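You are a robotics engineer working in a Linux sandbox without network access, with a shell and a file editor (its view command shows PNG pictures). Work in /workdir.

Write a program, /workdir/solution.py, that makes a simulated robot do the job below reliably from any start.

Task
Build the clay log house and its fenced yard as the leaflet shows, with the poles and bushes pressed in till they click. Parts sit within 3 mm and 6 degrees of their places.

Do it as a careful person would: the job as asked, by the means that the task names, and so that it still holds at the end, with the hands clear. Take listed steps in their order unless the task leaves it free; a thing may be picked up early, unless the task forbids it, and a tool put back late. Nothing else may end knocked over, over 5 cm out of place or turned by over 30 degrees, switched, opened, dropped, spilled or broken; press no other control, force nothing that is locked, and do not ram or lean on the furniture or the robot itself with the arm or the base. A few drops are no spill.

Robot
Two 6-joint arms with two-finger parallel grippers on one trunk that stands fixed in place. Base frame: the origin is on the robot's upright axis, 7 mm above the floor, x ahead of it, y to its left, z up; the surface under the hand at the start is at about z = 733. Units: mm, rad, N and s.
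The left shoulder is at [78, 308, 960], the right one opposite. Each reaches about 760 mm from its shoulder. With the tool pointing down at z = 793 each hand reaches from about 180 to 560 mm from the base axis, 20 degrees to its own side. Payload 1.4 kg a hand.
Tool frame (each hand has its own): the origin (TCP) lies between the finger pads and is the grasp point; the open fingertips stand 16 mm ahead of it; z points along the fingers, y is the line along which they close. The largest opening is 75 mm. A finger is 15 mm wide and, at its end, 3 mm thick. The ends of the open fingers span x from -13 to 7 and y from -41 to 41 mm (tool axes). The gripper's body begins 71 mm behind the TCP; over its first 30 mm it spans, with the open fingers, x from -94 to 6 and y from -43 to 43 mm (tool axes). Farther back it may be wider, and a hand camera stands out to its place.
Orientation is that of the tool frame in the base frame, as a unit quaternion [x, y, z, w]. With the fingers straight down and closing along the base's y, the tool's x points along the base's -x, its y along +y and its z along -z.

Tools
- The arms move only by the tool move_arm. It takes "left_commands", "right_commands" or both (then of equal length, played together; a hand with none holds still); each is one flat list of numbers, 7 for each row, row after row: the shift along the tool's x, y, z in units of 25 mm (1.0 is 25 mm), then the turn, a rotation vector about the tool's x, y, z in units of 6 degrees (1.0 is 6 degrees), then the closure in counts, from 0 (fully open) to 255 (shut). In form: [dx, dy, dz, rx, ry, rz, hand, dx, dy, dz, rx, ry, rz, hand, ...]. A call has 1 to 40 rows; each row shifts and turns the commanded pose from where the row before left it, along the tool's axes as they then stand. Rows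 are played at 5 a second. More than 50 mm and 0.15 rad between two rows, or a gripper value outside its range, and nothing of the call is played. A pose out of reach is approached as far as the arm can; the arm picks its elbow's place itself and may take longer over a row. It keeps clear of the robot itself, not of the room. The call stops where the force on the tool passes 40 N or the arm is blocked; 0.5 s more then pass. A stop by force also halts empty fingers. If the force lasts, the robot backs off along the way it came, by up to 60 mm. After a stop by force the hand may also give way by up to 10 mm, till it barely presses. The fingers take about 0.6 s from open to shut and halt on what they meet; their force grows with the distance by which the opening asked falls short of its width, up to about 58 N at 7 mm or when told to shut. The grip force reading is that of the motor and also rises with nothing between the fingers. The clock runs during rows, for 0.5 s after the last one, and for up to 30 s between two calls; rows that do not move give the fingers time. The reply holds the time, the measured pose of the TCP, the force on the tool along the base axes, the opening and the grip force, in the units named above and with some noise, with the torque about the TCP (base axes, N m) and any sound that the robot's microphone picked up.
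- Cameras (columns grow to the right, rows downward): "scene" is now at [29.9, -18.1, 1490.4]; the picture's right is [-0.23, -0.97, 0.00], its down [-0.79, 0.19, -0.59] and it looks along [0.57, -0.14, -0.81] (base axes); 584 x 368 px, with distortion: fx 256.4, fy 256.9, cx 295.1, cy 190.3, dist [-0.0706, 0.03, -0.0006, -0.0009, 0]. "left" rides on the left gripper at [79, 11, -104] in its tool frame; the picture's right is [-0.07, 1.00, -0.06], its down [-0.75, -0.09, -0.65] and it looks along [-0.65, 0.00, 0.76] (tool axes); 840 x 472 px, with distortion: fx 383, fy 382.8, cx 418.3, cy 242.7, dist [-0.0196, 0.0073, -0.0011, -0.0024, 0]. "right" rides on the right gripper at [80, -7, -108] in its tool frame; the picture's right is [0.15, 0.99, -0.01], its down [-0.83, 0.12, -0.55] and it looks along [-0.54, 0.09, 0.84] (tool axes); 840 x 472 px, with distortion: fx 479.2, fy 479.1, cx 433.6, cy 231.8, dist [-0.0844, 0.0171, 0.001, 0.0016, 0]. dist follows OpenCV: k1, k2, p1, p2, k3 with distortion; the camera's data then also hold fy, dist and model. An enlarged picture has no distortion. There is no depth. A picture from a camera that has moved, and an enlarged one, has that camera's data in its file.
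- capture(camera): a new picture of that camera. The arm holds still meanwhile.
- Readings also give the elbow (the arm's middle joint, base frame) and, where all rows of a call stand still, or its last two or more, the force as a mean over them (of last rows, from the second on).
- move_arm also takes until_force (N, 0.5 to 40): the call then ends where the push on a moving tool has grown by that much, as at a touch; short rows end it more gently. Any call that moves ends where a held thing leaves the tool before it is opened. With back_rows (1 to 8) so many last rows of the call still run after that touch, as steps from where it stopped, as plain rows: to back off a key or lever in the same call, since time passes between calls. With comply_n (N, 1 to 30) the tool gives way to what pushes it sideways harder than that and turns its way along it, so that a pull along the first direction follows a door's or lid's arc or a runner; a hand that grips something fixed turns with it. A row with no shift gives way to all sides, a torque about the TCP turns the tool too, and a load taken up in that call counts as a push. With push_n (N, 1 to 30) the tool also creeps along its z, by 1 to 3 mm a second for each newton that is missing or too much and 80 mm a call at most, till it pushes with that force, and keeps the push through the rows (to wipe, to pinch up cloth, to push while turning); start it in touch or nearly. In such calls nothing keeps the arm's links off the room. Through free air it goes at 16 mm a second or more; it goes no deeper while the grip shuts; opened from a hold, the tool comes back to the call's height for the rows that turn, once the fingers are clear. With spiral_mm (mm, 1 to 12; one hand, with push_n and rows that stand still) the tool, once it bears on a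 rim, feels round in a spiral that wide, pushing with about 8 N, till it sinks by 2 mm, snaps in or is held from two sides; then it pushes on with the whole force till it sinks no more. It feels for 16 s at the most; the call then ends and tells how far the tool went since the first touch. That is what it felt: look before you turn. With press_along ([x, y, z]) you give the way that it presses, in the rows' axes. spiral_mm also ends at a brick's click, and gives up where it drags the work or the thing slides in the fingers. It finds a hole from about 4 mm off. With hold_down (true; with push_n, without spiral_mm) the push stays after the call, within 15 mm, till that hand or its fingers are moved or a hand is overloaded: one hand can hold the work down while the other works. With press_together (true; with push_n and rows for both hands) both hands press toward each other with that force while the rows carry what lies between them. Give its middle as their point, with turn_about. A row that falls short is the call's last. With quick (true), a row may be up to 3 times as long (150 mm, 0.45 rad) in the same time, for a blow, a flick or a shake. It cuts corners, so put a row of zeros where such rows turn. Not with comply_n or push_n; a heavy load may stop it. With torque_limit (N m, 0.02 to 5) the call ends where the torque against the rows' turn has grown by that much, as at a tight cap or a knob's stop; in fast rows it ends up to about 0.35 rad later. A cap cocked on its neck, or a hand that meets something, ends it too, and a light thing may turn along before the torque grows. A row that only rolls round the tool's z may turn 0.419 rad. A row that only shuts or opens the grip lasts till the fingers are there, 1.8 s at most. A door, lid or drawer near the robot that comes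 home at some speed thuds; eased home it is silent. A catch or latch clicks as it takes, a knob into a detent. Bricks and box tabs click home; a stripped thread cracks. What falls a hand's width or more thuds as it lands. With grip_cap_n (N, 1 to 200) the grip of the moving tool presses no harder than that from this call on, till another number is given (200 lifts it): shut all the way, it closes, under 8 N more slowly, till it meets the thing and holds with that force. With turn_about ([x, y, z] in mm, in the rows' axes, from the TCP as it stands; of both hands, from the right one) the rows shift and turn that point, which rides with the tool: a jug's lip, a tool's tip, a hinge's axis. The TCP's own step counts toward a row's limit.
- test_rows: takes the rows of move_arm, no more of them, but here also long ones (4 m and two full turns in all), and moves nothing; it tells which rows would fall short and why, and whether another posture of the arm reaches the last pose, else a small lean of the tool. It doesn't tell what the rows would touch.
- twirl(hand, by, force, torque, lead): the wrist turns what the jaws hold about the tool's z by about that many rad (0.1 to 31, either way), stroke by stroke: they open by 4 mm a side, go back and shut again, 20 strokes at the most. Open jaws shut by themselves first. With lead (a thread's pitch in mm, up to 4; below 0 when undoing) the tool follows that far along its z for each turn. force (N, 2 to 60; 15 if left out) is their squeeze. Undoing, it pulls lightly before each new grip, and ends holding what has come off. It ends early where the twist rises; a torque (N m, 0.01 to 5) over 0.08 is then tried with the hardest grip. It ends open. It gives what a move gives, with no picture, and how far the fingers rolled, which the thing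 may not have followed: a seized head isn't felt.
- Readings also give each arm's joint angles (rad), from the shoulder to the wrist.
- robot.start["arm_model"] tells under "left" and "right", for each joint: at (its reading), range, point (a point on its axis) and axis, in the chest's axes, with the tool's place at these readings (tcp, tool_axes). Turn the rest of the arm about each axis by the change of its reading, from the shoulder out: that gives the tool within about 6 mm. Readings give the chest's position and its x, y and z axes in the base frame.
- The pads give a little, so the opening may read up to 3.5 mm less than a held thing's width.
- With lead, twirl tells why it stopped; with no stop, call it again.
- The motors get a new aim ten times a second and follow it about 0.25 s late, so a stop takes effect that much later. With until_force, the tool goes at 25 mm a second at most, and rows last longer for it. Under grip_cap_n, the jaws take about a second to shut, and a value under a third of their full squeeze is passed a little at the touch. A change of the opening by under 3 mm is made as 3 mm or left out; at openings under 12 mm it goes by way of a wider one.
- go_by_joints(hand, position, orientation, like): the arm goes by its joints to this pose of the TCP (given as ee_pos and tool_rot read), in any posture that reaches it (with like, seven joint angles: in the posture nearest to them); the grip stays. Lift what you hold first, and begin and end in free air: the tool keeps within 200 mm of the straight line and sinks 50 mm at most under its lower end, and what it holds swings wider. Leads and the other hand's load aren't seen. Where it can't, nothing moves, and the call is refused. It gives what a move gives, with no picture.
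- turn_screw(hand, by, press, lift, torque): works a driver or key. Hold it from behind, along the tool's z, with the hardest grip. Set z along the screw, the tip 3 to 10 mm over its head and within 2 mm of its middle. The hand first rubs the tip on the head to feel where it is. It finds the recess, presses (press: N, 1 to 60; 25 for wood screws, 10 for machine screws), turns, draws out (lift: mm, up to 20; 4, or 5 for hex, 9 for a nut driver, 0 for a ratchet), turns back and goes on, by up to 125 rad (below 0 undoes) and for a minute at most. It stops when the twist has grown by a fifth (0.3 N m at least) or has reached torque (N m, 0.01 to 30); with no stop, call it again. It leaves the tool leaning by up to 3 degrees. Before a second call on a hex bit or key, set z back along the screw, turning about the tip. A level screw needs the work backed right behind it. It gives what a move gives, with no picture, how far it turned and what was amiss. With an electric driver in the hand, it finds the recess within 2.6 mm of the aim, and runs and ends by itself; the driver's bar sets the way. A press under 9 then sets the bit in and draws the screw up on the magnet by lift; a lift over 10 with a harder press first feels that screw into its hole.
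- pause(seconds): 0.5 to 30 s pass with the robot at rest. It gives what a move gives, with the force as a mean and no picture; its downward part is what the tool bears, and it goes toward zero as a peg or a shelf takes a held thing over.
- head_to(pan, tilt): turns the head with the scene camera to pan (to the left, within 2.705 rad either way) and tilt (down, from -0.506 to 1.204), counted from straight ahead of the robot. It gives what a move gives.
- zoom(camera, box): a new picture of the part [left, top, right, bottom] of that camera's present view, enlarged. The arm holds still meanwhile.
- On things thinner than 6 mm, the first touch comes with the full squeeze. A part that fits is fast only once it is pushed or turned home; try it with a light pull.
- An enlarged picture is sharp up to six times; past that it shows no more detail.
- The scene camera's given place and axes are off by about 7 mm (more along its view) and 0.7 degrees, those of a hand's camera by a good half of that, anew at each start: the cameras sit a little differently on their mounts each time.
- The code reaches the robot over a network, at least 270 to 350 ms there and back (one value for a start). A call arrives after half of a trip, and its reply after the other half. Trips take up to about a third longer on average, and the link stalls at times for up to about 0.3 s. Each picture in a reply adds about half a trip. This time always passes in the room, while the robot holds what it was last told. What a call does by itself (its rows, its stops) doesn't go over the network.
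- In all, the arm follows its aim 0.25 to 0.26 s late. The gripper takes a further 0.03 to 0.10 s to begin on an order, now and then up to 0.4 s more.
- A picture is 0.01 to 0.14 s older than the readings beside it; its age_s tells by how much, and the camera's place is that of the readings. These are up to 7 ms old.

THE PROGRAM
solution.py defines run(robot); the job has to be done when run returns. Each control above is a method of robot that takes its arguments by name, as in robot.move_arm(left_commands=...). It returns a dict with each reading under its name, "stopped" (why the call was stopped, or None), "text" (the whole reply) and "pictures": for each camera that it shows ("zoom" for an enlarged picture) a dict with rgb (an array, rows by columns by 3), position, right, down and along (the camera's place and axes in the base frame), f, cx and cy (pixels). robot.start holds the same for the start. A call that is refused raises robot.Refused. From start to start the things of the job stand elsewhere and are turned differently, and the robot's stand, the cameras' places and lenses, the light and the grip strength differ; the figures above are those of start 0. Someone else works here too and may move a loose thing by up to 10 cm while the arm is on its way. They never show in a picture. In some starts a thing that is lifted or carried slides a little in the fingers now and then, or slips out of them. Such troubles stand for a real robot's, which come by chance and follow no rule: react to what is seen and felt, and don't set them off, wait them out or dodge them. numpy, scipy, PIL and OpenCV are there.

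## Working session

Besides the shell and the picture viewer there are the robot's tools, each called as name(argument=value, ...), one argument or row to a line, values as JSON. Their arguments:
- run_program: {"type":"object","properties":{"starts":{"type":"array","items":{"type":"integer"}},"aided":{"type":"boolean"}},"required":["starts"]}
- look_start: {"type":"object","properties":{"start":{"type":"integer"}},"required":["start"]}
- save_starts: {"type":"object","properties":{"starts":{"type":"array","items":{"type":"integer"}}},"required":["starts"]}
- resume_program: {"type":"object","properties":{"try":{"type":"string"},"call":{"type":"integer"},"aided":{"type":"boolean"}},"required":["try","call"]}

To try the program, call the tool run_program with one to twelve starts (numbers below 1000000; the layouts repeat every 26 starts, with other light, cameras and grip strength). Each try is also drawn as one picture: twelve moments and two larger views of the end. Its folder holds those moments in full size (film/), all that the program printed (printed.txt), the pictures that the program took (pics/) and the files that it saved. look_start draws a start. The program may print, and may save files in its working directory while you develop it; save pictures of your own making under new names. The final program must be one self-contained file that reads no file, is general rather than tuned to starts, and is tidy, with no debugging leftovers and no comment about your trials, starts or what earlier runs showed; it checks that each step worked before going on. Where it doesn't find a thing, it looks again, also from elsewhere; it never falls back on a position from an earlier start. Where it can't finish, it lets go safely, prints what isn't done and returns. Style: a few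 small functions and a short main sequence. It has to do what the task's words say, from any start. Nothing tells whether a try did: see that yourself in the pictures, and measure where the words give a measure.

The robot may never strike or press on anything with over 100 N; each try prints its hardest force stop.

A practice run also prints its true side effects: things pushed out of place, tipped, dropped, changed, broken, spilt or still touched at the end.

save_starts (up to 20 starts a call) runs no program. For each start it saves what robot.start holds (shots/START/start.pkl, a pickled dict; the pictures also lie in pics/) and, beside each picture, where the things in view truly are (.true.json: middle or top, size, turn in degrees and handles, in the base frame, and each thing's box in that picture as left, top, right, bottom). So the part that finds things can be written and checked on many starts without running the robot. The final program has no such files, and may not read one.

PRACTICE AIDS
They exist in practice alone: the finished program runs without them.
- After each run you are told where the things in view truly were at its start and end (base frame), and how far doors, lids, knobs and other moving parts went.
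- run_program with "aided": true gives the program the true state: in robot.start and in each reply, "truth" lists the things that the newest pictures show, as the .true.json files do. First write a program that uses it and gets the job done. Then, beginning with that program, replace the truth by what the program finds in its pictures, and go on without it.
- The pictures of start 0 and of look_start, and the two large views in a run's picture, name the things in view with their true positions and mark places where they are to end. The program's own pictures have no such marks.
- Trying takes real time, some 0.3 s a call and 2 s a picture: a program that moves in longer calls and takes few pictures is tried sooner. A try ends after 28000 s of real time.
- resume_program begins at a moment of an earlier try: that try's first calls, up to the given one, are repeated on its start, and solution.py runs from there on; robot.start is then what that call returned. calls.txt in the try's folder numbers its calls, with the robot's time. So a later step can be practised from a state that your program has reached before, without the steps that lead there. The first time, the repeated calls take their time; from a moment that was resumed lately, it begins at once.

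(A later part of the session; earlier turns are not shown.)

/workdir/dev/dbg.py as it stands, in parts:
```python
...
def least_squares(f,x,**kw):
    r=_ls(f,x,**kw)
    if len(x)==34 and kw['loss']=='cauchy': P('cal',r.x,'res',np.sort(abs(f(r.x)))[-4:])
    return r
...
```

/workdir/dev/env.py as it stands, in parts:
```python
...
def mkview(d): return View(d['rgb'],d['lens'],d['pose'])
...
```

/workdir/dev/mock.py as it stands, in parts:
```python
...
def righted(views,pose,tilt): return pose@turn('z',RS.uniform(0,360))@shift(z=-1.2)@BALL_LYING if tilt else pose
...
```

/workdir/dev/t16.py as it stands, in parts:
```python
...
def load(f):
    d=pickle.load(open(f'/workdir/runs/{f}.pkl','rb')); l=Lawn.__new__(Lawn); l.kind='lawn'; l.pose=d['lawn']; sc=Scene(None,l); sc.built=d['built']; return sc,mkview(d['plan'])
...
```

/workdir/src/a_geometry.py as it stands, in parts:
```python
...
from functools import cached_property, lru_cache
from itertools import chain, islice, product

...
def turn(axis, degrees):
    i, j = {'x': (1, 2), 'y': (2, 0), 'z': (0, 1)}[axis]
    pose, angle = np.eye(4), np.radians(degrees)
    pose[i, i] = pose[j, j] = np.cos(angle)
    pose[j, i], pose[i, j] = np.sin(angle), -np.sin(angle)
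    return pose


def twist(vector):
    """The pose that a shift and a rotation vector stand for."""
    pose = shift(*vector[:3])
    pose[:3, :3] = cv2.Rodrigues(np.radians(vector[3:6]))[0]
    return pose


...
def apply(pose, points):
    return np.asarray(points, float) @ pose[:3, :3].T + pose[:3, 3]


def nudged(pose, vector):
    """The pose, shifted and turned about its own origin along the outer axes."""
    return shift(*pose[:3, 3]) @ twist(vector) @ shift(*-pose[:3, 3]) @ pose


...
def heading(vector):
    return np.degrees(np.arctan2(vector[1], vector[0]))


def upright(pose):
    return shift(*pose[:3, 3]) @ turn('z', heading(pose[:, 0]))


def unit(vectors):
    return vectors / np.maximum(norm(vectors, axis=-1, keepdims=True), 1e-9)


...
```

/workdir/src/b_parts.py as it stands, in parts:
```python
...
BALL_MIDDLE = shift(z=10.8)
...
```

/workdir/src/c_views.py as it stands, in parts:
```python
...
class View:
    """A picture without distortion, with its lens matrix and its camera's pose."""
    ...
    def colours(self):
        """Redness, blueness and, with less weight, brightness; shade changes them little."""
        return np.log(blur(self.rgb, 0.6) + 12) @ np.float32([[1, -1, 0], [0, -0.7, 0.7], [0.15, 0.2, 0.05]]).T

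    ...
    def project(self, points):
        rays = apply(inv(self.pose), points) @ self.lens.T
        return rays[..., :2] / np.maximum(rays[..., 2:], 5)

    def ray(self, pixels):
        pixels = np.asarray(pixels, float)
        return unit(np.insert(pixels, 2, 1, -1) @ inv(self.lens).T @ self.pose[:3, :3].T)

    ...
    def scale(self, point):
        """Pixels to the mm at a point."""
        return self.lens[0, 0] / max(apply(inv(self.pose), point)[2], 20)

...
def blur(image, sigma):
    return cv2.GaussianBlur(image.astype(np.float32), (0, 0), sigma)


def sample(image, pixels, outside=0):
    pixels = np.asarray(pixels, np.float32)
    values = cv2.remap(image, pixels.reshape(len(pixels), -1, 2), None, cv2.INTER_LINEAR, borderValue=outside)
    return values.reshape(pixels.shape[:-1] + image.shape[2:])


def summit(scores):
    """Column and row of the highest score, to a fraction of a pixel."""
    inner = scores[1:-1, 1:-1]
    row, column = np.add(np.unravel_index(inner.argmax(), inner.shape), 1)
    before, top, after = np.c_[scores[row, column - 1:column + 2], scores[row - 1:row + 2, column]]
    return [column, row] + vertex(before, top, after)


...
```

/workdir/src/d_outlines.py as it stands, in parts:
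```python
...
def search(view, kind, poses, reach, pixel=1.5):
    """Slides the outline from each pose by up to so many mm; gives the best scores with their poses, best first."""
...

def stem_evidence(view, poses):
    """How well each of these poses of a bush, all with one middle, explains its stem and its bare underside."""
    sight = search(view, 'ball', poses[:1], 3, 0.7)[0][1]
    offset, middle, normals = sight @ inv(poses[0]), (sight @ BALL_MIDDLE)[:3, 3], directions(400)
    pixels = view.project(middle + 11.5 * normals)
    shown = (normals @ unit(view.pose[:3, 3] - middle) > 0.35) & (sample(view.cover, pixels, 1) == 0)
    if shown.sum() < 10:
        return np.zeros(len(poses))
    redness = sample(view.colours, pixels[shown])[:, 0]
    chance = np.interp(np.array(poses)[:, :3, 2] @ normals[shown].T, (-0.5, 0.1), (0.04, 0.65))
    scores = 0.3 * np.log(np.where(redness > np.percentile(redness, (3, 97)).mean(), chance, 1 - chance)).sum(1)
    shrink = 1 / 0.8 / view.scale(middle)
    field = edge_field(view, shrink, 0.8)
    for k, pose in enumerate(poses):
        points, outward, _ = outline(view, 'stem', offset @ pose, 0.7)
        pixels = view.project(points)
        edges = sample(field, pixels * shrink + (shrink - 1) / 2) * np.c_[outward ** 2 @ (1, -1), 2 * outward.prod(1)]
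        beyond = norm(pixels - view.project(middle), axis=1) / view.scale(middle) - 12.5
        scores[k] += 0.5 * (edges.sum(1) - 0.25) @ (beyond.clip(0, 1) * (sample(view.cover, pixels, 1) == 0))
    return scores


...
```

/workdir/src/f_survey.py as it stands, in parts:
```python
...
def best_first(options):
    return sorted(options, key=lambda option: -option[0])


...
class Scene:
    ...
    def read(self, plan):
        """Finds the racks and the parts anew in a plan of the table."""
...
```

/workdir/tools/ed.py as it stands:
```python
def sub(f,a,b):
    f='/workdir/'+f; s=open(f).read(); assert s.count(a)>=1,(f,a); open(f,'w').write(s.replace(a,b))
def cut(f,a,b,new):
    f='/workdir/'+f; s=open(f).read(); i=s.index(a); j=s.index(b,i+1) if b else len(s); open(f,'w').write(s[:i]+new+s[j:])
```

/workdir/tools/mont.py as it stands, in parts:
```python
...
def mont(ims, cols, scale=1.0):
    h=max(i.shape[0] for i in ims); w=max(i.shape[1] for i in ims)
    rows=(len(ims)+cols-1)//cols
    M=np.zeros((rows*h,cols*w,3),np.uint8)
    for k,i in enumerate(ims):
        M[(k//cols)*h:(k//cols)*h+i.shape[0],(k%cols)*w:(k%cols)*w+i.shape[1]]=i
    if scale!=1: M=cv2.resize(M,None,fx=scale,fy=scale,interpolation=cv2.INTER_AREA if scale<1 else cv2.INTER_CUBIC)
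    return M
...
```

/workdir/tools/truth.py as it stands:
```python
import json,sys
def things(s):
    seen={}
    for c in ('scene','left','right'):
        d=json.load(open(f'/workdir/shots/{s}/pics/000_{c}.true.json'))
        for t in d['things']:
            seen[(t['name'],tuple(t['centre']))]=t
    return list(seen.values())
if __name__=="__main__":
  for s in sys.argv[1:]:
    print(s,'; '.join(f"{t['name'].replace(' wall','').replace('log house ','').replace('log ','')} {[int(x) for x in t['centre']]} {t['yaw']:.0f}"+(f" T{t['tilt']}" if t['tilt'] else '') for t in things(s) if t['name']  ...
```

View /workdir/v/a.png

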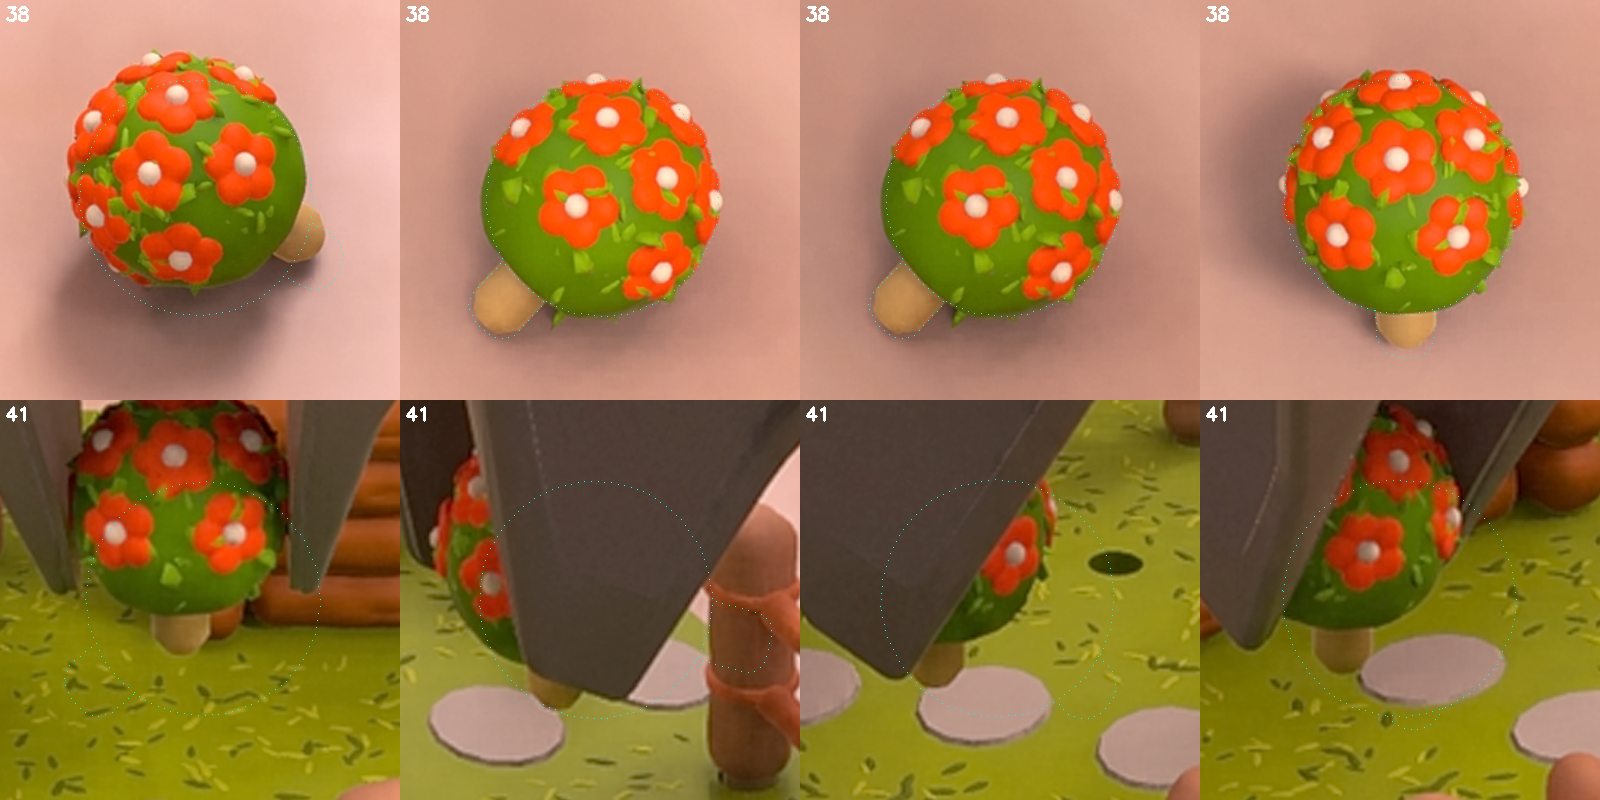

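```bash
cd /workdir && grep -l "#3 bush" runs/*/dbg.txt; cat > dev/t17.py <<'E'
exec(open('/workdir/dev/env.py').read())
from scipy.spatial import cKDTree
def hearts(view, middle, reach=16):
    s=view.scale(middle)
    blue=np.log(view.rgb[...,2]+20.0)
    dog=blur(blue,0.7*s)-blur(blue,1.6*s)
    peaks=np.argwhere((dog==cv2.dilate(dog,np.ones((int(2*s)|1,)*2)))&(dog>0.15))[:,::-1]
    peaks=peaks[norm(peaks-view.project(middle),axis=1)<reach*s]
    a=np.radians(np.arange(0,360,30)); ring=peaks[:,None]+2.0*s*np.c_[np.cos(a),np.sin(a)]
    rise=sample(view.colours,ring)[...,0]-sample(view.colours,peaks)[:,:1]
    dark=sample(blur(blue,.5*s),peaks)[:,None]-sample(blue.astype(np.float32),ring)
    ok=(np.median(rise,1)>0.4)&(dark.min(1)>0.3)
    return np.array([p-1+summit(dog[p[1]-1:p[1]+2,p[0]-1:p[0]+2]) for p in peaks[ok]])
data=[];ims=[]
for d,n in (('030_start1',38),('029_start2',4),('029_start2',3),('028_start1',1)):
    V,t=pickle.load(open(f'runs/{d}/o{n:03d}.pkl','rb'))
    if t['kind']!='bush': continue
    for x in V:
        v=mkview(x); v.cover=x['cover']
        c=(search(v,'ball',[t['pose']],9,0.7)[0][1]@BALL_MIDDLE)[:3,3]
        h=hearts(v,c); 
        k=150/(16*v.scale(c)); p=v.project(c); M=np.array([[k,0,150-k*p[0]],[0,k,150-k*p[1]]]); im=bgr(cv2.warpAffine(v.rgb,M,(300,300))).copy()
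        for q in h: cv2.circle(im,(M@[*q,1]).round().astype(int).tolist(),2,(255,0,0),-1)
        ims.append(im)
        if len(h)>=3: data.append((v.lens,v.pose,c,h))
pickle.dump(data,open('dev/hearts.pkl','wb'))
cv2.imwrite('v/a.png',mont(ims,6,1))
E
python3 dev/t17.py
```

```text
runs/030_start1/dbg.txt
```

View /workdir/v/a.png

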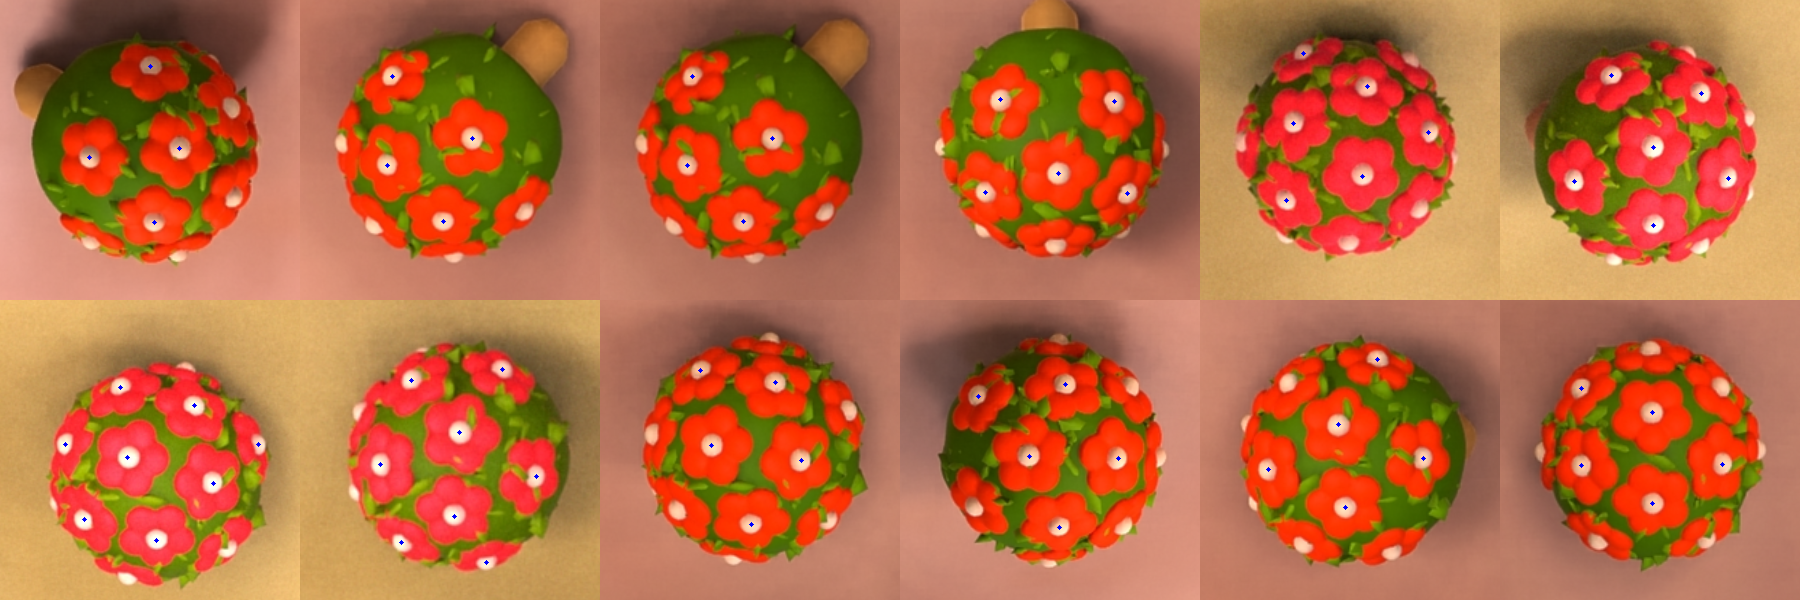

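```bash
cd /workdir && sed -i 's/ok=(np.median(rise,1)>0.4)&(dark.min(1)>0.3)/ok=(np.percentile(rise,60,axis=1)>0.4)\&(np.percentile(dark,25,axis=1)>0.3)/; s/ring=peaks\[:,None\]+2.0\*s/ring=peaks[:,None]+1.9*s/' dev/t17.py && python3 dev/t17.py && cat > dev/t18.py <<'E'
exec(open('/workdir/dev/env.py').read())
data=pickle.load(open('dev/hearts.pkl','rb'))
obs=[]
for lens,pose,c,h in data:
    v=View(None,lens,pose); r=v.ray(h); o=pose[:3,3]-c; b=r@o; t=-b-np.sqrt((b*b-o@o+11.8**2).clip(0)); obs.append(unit(o+r*t[:,None]))
def frames(a,b):
    y=unit(np.cross(a,b)); x=unit(a+b); return np.stack([x,y,np.cross(x,y)],-1)
def best(M,N):
    I,J=np.nonzero(~np.eye(len(M),dtype=bool)); out=[]
    o=np.argsort(-N@N.mean(0))
    for i,j in ((0,1),(0,2),(1,2)):
        R=frames(M[I],M[J])@frames(N[o[i]],N[o[j]]).T
        for _ in range(2):
            k=np.einsum('rij,nj,mi->rnm',R,N,M,optimize=True).argmax(2); U,_,Vt=np.linalg.svd(np.einsum('rni,nj->rij',M[k],N)); U[:,:,2]*=np.sign(np.linalg.det(U@Vt))[:,None]; R=U@Vt
        e=norm(np.einsum('rij,nj->rni',R,N)-M[k],axis=2).clip(0,.25).mean(1); out.append((e.min(),k[e.argmin()],R[e.argmin()]))
    return min(out,key=lambda e:e[0])
def model(n,a,b,sg):
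    k=np.arange(n); z=a-b*k; ph=sg*2.39996*k; return np.c_[np.sqrt(1-z*z)*np.cos(ph),np.sqrt(1-z*z)*np.sin(ph),z]
if __name__=='__main__':
  res=[]
  for sg in (1,-1):
    for b in np.arange(.06,.11,.005):
        for off in (.2,.5,.9):
            M=model(int(1.55/b),1-off*b,b,sg); res.append((np.mean([best(M,N)[0] for N in obs])*11.8,sg,b,off))
  for r in sorted(res)[:8]: print(np.round(r,3).tolist())
  _,sg,b,off=min(res); M=model(int(1.55/b),1-off*b,b,sg)
  for N in obs: e,k,R=best(M,N); print(round(e*11.8,2),sorted(k.tolist()),R[2],np.degrees(np.arccos(R[2,2])).round())
E
python3 dev/t18.py
```

```text
[0.982, 1.0, 0.085, 0.2]
[0.996, 1.0, 0.08, 0.2]
[0.998, 1.0, 0.085, 0.5]
[1.001, -1.0, 0.085, 0.2]
[1.005, 1.0, 0.09, 0.5]
[1.006, -1.0, 0.08, 0.2]
[1.008, -1.0, 0.085, 0.5]
[1.01, -1.0, 0.08, 0.5]
0.87 [1, 3, 6, 9, 11, 14] [ 0.58  0.78 -0.24] 104.0
1.33 [4, 7, 12, 12, 15] [0.74 0.34 0.58] 55.0
0.58 [0, 5, 8, 13] [ 0.06 -0.98 -0.18] 100.0
0.89 [1, 3, 6, 9, 11, 14] [ 0.56 -0.68  0.48] 61.0
1.12 [1, 3, 4, 6, 9, 14, 17] [-0.51 -0.66 -0.56] 124.0
0.93 [1, 3, 6, 9, 11, 14] [ 0.48 -0.86 -0.19] 101.0
1.21 [0, 1, 3, 6, 8, 8, 9, 11] [-0.67 -0.7   0.24] 76.0
1.05 [1, 2, 3, 4, 6, 9, 11, 14] [0.37 0.37 0.85] 32.0
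1.0 [0, 1, 3, 6, 8, 9, 11] [-0.23 -0.97 -0.  ] 90.0
0.91 [1, 3, 6, 9, 11, 14] [ 0.75 -0.61 -0.24] 104.0
0.86 [1, 3, 6, 9, 11, 14] [0.19 0.41 0.89] 27.0
1.04 [0, 1, 3, 6, 8, 11] [-0.66 -0.65  0.38] 67.0
```

View /workdir/v/a.png

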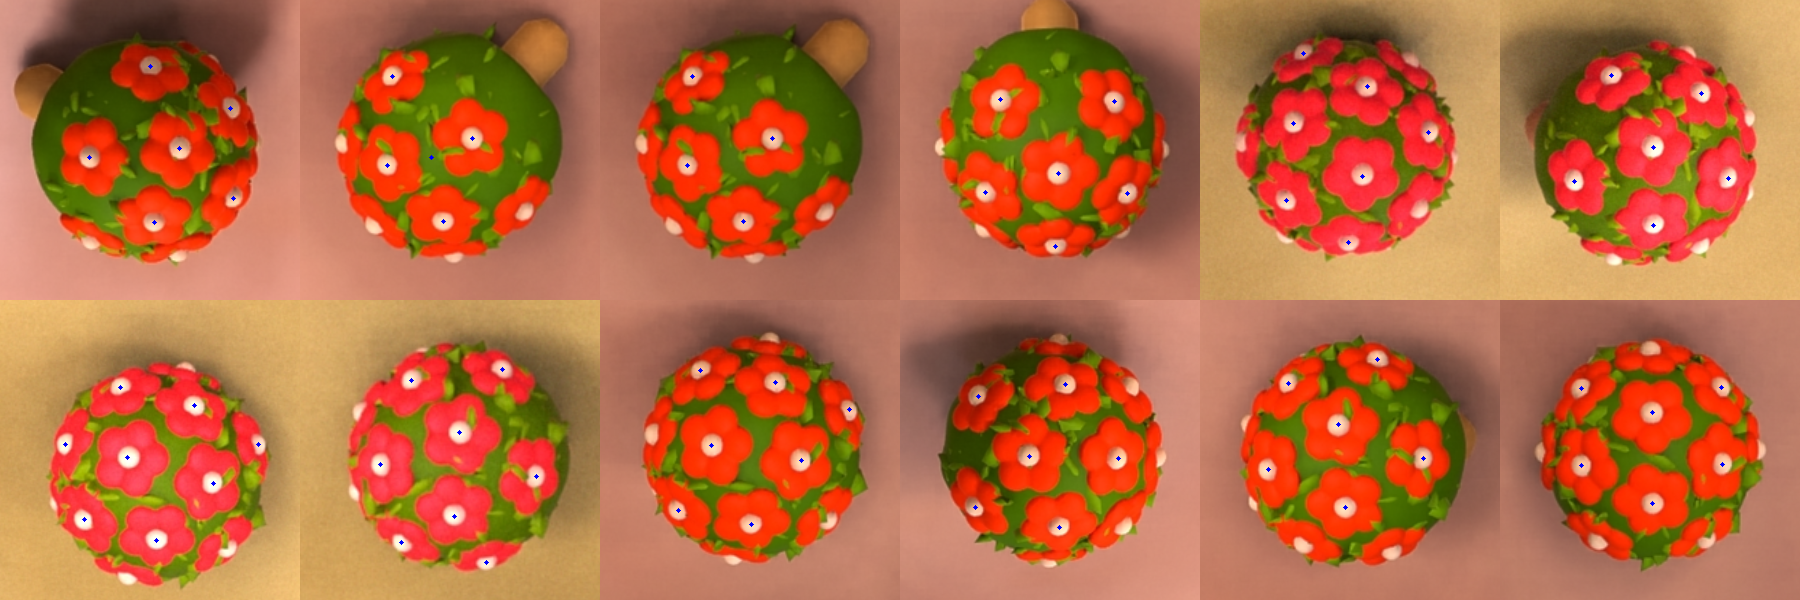

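```bash
cd /workdir && cat > dev/t19.py <<'E'
exec(open('/workdir/dev/env.py').read())
ims=[]
for d,ns in (('030_start1',[38]),('029_start2',[4]),('028_start1',[1,2]),('030_start1',[3])):
    views=[]
    for n in ns:
        V,t=pickle.load(open(f'runs/{d}/o{n:03d}.pkl','rb'))
        for x in V: v=mkview(x); v.cover=x['cover']; views.append(v)
    pose=t['pose']
    if d[:3]=='028': pose=righted(views,upright(pose),51)
    u,w=np.meshgrid(np.linspace(-150,150,451),np.linspace(150,-150,451)); th=np.radians(np.hypot(u,w)); ph=np.arctan2(w,u)
    N=np.dstack([np.sin(th)*np.cos(ph),np.sin(th)*np.sin(ph),np.cos(th)])@pose[:3,:3].T
    im=np.zeros((451,451,3),np.uint8); best=np.full((451,451),.15)
    for v in views:
        c=(search(v,'ball',[pose],9,0.7)[0][1]@BALL_MIDDLE)[:3,3]; f=N@unit(v.pose[:3,3]-c)
        m=f>best; im[m]=sample(v.rgb,v.project(c+11.5*N))[m]; best=np.maximum(best,f)
    im=bgr(im).copy()
    for r in (30,60,90,120): cv2.circle(im,(225,225),int(r*1.5),(255,255,255))
    ims.append(im)
cv2.imwrite('v/a.png',mont(ims,4,1))
E
python3 dev/t19.py
```

```text
(no output)
```

View /workdir/v/a.png

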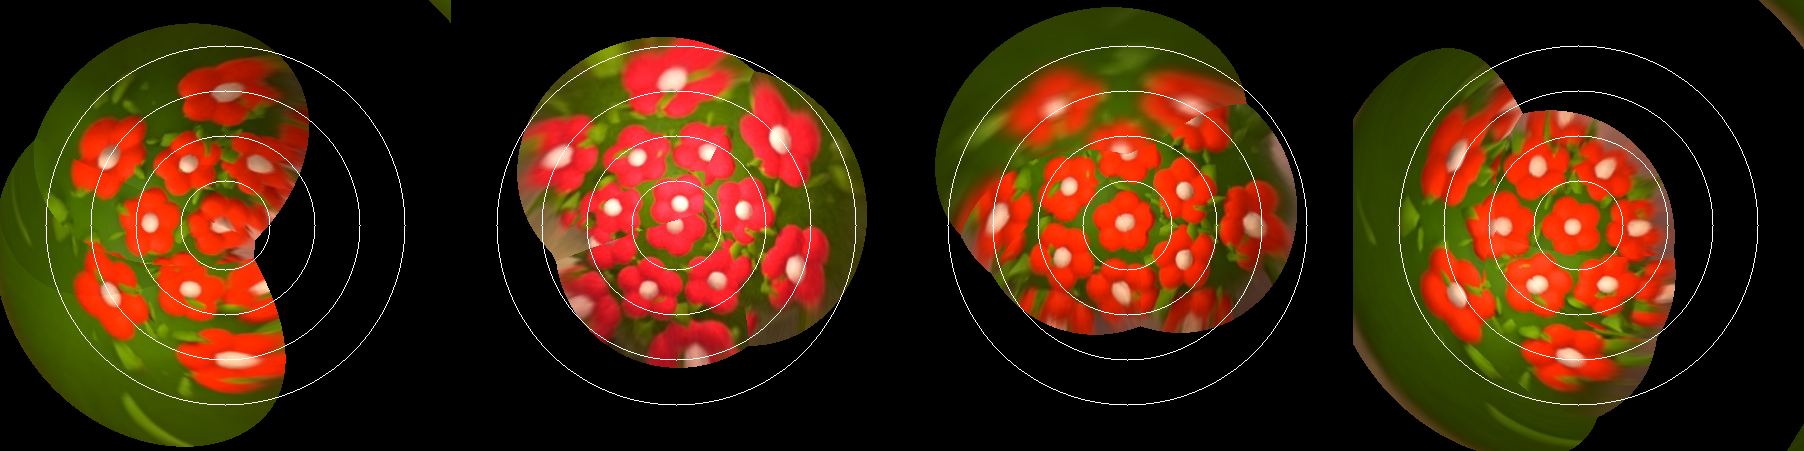

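```bash
cd /workdir && cat > /tmp/e.py <<'E'
exec(open('/workdir/tools/ed.py').read())
cut('src/d_outlines.py','def stem_evidence',None,'''def rose_hearts(view, middle):
    """The pixels of the pale dots amid red that show round a point, the clearest first."""
    scale, angles = view.scale(middle), np.radians(np.arange(0, 360, 30))
    pale = blur(np.log(view.rgb[..., 2] + 20.0), 0.6 * scale)
    dots = pale - blur(pale, 1.5 * scale)
    peaks = np.argwhere(((dots == cv2.dilate(dots, np.ones((9, 9)))) & (dots > 0.12))[1:-1, 1:-1])[:, ::-1] + 1
    found = []
    for column, row in peaks[norm(peaks - view.project(middle), axis=1) < 28 * scale]:
        petals = sample(view.colours, (column, row) + 1.9 * scale * np.c_[np.cos(angles), np.sin(angles)])[:, 0]
        if np.percentile(petals, 75) > view.colours[row, column, 0] + 0.4:
            found.append((dots[row, column], summit(dots[row - 1:row + 2, column - 1:column + 2]) + (column - 1, row - 1)))
    return np.array([pixel for _, pixel in best_first(found)[:10]]).reshape(-1, 2)


def bush_in(view, guess, spread):
    """How well a bush shows near a guess, and its pose by the pattern of its roses."""
    def misses(pose):
        roses = apply(pose @ BALL_MIDDLE, ROSES)
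        facing = unit(ROSES) @ unit(apply(inv(pose @ BALL_MIDDLE), view.pose[:3, 3]))
        gaps = (view.project(roses)[:, None] - hearts) / view.scale(middle)
        return gaps[range(len(ROSES)), norm(gaps, axis=2).argmin(1)], (2.5 * facing - 0.75).clip(0, 1)

    def misfits(change):
        gaps, shown = misses(rough @ twist(change))
        return np.r_[(gaps.T * shown).ravel() / 0.05, ((rough @ twist(change) @ BALL_MIDDLE)[:3, 3] - middle) / spread]

    middle = (guess @ BALL_MIDDLE)[:3, 3]
    hearts, options = rose_hearts(view, middle), [(0, guess)]
    triples = [three for three in map(np.array, permutations(hearts, 3)) if np.ptp(three, axis=0).max() < 13 * view.scale(middle)]
    for three, corners in product(triples, ([0, 1, 3], [1, 2, 3], [2, 3, 4])):
        for turned, shifted in zip(*cv2.solveP3P(ROSES[corners], three, view.lens, None, cv2.SOLVEPNP_AP3P)[1:]):
            pose = view.pose @ twist(np.r_[shifted, np.degrees(turned)].ravel())
            if norm(pose[:3, 3] - middle) < 40:
                gaps, shown = misses(pose @ inv(BALL_MIDDLE))
                options.append((shown @ np.interp(norm(gaps, axis=1), (0, 1), (0.1, -0.05)), pose @ inv(BALL_MIDDLE)))
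    score, rough = best_first(options)[0]
    if score < 0.15:
        return 0, guess
    pose = rough @ twist(least_squares(misfits, np.zeros(6), loss='cauchy', f_scale=2).x) @ BALL_MIDDLE
    axis = np.cross(guess[:3, 2], pose[:3, 2])
    tilt = unit(axis) * np.degrees(np.arctan2(norm(axis), guess[:3, 2] @ pose[:3, 2]))
    RAW[:] = pose, hearts
    return score, nudged(guess @ BALL_MIDDLE, np.r_[pose[:3, 3] - middle, tilt]) @ inv(BALL_MIDDLE)
''')
sub('src/a_geometry.py','chain, islice, product','chain, permutations, product')
sub('src/b_parts.py',"SLOTS = ","ROSES = np.array([apply(turn('z', 30 * k) @ turn('y', slope), (0, 0, 11.8)) for k, slope in enumerate([0] + [47, 88] * 6)])\nSLOTS = ")
E
python3 /tmp/e.py; cat > dev/t20.py <<'E'
exec(open('/workdir/dev/env.py').read())
RAW=[];D=[]
for d,ns in (('030_start1',[38]),('029_start2',[4]),('028_start1',[1]),('030_start1',[3]),('030_start1',[41])):
    V,t=pickle.load(open(f'runs/{d}/o{ns[0]:03d}.pkl','rb')); print(d,ns)
    g=t['pose'] if ns!=[41] else pickle.load(open(f'runs/{d}/g040.pkl','rb'))[0]
    for x in V:
        v=mkview(x); v.cover=x['cover']; t0=time.time(); s,p=bush_in(v,g,20)
        print(f'{s:.2f}',(p@BALL_MIDDLE-g@BALL_MIDDLE)[:3,3]@v.pose[:3,:3],f'head {heading(p[:,2]):.1f} tilt {np.degrees(np.arccos(p[2,2])):.1f} scale {v.scale(p[:3,3]):.1f} t {time.time()-t0:.2f}')
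        if s: D.append((v,RAW[0],RAW[1],(g@BALL_MIDDLE)[:3,3]))
def model(q): return np.array([apply(turn('z',30*k+q[5]*(k%2))@turn('y',s),(0,0,r)) for k,(s,r) in enumerate([(0,q[0])]+[(q[1],q[2]),(q[3],q[4])]*6)])
M=[]
for v,p,h,c in D:
    f=unit(ROSES)@unit(apply(inv(p),v.pose[:3,3])); g=norm(v.project(apply(p,ROSES))[:,None]-h,axis=2)/v.scale(c); ok=(f>.45)&(g.min(1)<1); M.append((ok,h[g.argmin(1)][ok],f[ok]))
def res(x):
    R=model(x); out=[[(x[0]-x[4])*100]]
    for (v,p,h,c),(ok,hh,f),e in zip(D,M,x[6:].reshape(-1,6)):
        P=p@twist(e); out+=[(v.project(apply(P,R[ok]))-hh).ravel()/v.scale(c)/.05,(P[:3,3]-c)/2]
    return np.concatenate(out)
r=least_squares(res,np.r_[11.8,47,11.8,88,11.8,0,np.zeros(6*len(D))],loss='soft_l1'); print(r.x[:6].tolist(),np.median(abs(r.fun)))
E
python3 dev/t20.py
```

```text
030_start1 [38]
0.46 [ 1.02  0.94 10.32] head -0.5 tilt 51.4 scale 5.9 t 0.13
0.38 [ 0.19 -2.45 13.54] head 0.5 tilt 51.4 scale 6.3 t 0.17
0.38 [ 0.25 -2.32 12.93] head 0.4 tilt 51.6 scale 6.3 t 0.16
0.48 [-0.59  0.11  4.42] head 0.0 tilt 51.5 scale 5.7 t 0.15
029_start2 [4]
0.50 [-0.27 -3.42  9.95] head -115.3 tilt 49.3 scale 5.9 t 0.10
0.52 [ 0.26 -1.2   8.01] head -113.9 tilt 50.9 scale 6.8 t 0.11
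0.51 [-0.03 -0.69  9.32] head -112.6 tilt 51.1 scale 6.3 t 0.09
0.47 [ 0.21 -1.8   5.5 ] head -113.7 tilt 51.1 scale 5.4 t 0.11
028_start1 [1]
0.48 [ 4.04 -1.68  7.02] head -89.3 tilt 50.8 scale 5.9 t 0.09
0.49 [2.29 0.34 8.74] head -91.0 tilt 50.9 scale 6.3 t 0.10
0.47 [ 1.34 -3.42  3.83] head -90.9 tilt 50.4 scale 6.1 t 0.10
0.50 [3.3  1.02 8.06] head -90.2 tilt 51.6 scale 5.8 t 0.10
030_start1 [3]
0.47 [-0.38 -1.5   9.82] head -91.1 tilt 49.9 scale 5.4 t 0.14
0.36 [-1.84 -2.45 11.92] head -90.1 tilt 50.7 scale 6.1 t 0.13
0.49 [-1.47 -2.26  9.02] head -90.4 tilt 50.8 scale 6.1 t 0.10
0.52 [-0.44 -1.6   8.94] head -90.1 tilt 51.8 scale 5.7 t 0.09
030_start1 [41]
0.37 [0.15 0.44 2.34] head 12.9 tilt 5.6 scale 3.6 t 0.08
0.00 [0. 0. 0.] head 47.2 tilt 1.0 scale 3.4 t 0.01
0.00 [0. 0. 0.] head 47.2 tilt 1.0 scale 3.6 t 0.02
0.21 [-3.96 -2.51 17.13] head -115.3 tilt 50.1 scale 3.4 t 0.08
[11.422879038772559, 47.6361824536603, 11.225475657876322, 88.84720600767086, 11.422749453597117, -0.0567356211614674] 0.27996694765218677
```

```bash
cd /workdir && python3 - <<'E'
import pickle,numpy as np,glob
L=pickle.load(open('runs/029_start2/log.pkl','rb'))['replies']
for i in range(186,196):
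    n,kw,r=L[i]
    if n!='zoom': print(i,n,r['time_s'],r['left_ee_pos'],r['left_grip_width'],r['left_gripper_force'],r['stopped'],[l for l in r['text'].split('\n') if 'heard' in l])
# where did go_by_joints get refused (move_arm with many rows & big travel)
for d in ('030_start1','030_start5','029_start13','029_start2'):
    L=pickle.load(open(f'runs/{d}/log.pkl','rb'))['replies']
    P=np.array([r[h+'_ee_pos'] for n,kw,r in L if n=='go_by_joints' for h in [kw['hand']]]); k=np.argsort(np.hypot(P[:,0],P[:,1]))[:3]; print(d,len(L),P[k].tolist())
E
grep -c refus runs/030*/calls.txt; cat dev/mock.py | head -60; cat tools/all.sh; cat dev/t10.py
```

```text
186 move_arm 271.8 [494.7, 407.4, 830.1] 10.1 54.8 None []
187 go_by_joints 273.8 [336.9, 297.5, 1206.6] 9.7 55.2 None []
188 go_by_joints 275.4 [302.4, 8.7, 889.5] 10.1 1.6 None []
190 go_by_joints 277.4 [300.7, 8.6, 888.7] 0.0 37.4 stopped (left hand): the held thing left the tool; the commanded pose is now the measured one []
191 move_arm 279.6 [301.3, 7.7, 950.3] 0.0 37.8 None []
192 go_by_joints 281.4 [307.2, 170.8, 823.6] 0.0 38.3 None []
193 move_arm 283.0 [305.8, 172.2, 785.2] 0.0 38.2 None []
194 move_arm 284.5 [300.6, 175.1, 772.0] 0.0 38.4 None []
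195 move_arm 285.7 [300.5, 175.0, 772.0] 14.0 0.0 None []
030_start1 512 [[151.1, 76.6, 1134.4], [143.6, 103.8, 1047.5], [141.2, 109.2, 997.8]]
030_start5 490 [[154.8, -125.3, 1138.9], [141.3, -163.0, 1059.1], [177.7, -127.8, 1021.3]]
029_start13 502 [[178.1, 81.2, 1123.0], [172.0, 97.9, 951.4], [180.5, -132.2, 975.5]]
029_start2 497 [[92.5, -43.4, 1130.7], [92.9, -43.3, 1136.1], [93.7, -42.5, 1129.5]]
runs/030_start1/calls.txt:0
runs/030_start3/calls.txt:0
runs/030_start5/calls.txt:0
exec(open('/workdir/dev/env.py').read())
import traceback
OUT=[]
def DBG(*a):
    if a[0]=='===== back': OUT.append('back')
    elif a[0]=='===== drag': OUT.append(f'{a[1][:4]}/{a[4][:3]}{a[5].astype(int).tolist()}'.replace(' ',''))
def SOUND(r): return ''
def CKPT(*a): pass
def LOCATED(*a): pass
def TROUBLE(t): OUT.append('TROUBLE '+str(t))
NC=Counter(); RESUME=1; STATE={}
def _jump(self,angles):
    NC['jump']+=1
    if ((angles<JOINT_LOW)|(angles>JOINT_HIGH)).any(): print('LIMIT',angles)
    self.read=self.command=self.forward(angles)
def _play(self,path,**o):
    NC['play']+=1; NC['rows']+=len(path); self.read=self.command=self.forward(path[-1]); self.width=max(self.opening,getattr(self,'want',0)); self.reply=dict(self.reply,text='snap')
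def _look(self,point,radius):
    NC['look']+=1; return View(np.zeros((475,840,3),np.uint8),self.lens,self.pose@self.mount)
Arm.jump=_jump; Arm.play=_play; Arm.look=_look; Arm.straining=lambda s,a,f:np.zeros(6); LAG=LAG*0+1e-6
_g=Hand.grasp
def g(self,thing,grip,*a): self.want=grip.width; return _g(self,thing,grip,*a)
Hand.grasp=g
_ld=Hand.lay_down
def ld(self,pose): OUT.append(f'lay:{self.load.kind[:5]}{pose[:2,3].astype(int).tolist()}'.replace(' ','')); _ld(self,pose); self.scene.parts[-1].known=1
Hand.lay_down=ld
def located(views,part,*a): return 1,Thing(part.kind,part.pose)
def righted(views,pose,tilt): return pose@turn('z',RS.uniform(0,360))@shift(z=-1.2)@BALL_LYING if tilt else pose
Scene.survey=lambda s:None
Scene.track=lambda s,b:None
def mock(s):
    global RS; RS=np.random.RandomState(s)
    sc=mkscene(s); hands=mkarms(s); sc.lawn.seen_in=lambda v:sc.lawn.pose; sc.homes={r.kind:r.pose for r in sc.racks+[sc.lawn]}
    for h,o in zip(hands,hands[::-1]): h.rise(); h.scene,h.other=sc,o
    return sc,hands
def fast():
    def tr(self,*goals): self.read=self.command=goals[0]
    Hand.travel=tr
    def ex(self,part,grip):
        if part.kind=='bush' and not hasattr(part,'known'): part.known=1; part.pose=shift(*(part.pose@BALL_MIDDLE)[:3,3]-(0,0,12))@turn('z',RS.uniform(0,360))@BALL_LYING
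    Hand.examine=ex
    Fitting.insert=lambda s:s.hand.travel(s.hand.holding(s.seat)); Fitting.release=lambda s:s.hand.let_go()
export OMP_NUM_THREADS=1 OPENBLAS_NUM_THREADS=1; cd /workdir
(python3 dev/t10.py $1 0 1 2 3 4 5 6 7 8 9 > /tmp/s0.txt 2>&1 &  python3 dev/t10.py $1 10 11 12 13 14 15 16 17 18 19 > /tmp/s1.txt 2>&1; wait); cat /tmp/s0.txt /tmp/s1.txt | grep -v "looking again"
exec(open('/workdir/dev/mock.py').read())
if sys.argv[1]=='f': fast()
for s in map(int,sys.argv[2:]):
    t=time.time(); OUT.clear(); NC.clear(); sc,hands=mock(s); RESTORE=lambda r:(sc,hands)
    try: run(None)
    except Trouble as e: OUT.append('FAIL '+str(e)+' '+'<'.join(f.name for f in traceback.extract_tb(e.__traceback__)[:3:-1])); pickle.dump(([dict(kind=p.kind,pose=p.pose) for p in [sc.lawn]+sc.racks+sc.parts],sc.built),open(f'/tmp/fail{s}.pkl','wb'))
    print(s,' '.join(OUT),len(sc.built),f'{time.time()-t:.0f}s',dict(NC) if sys.argv[1]!='f' else '',flush=True)
```

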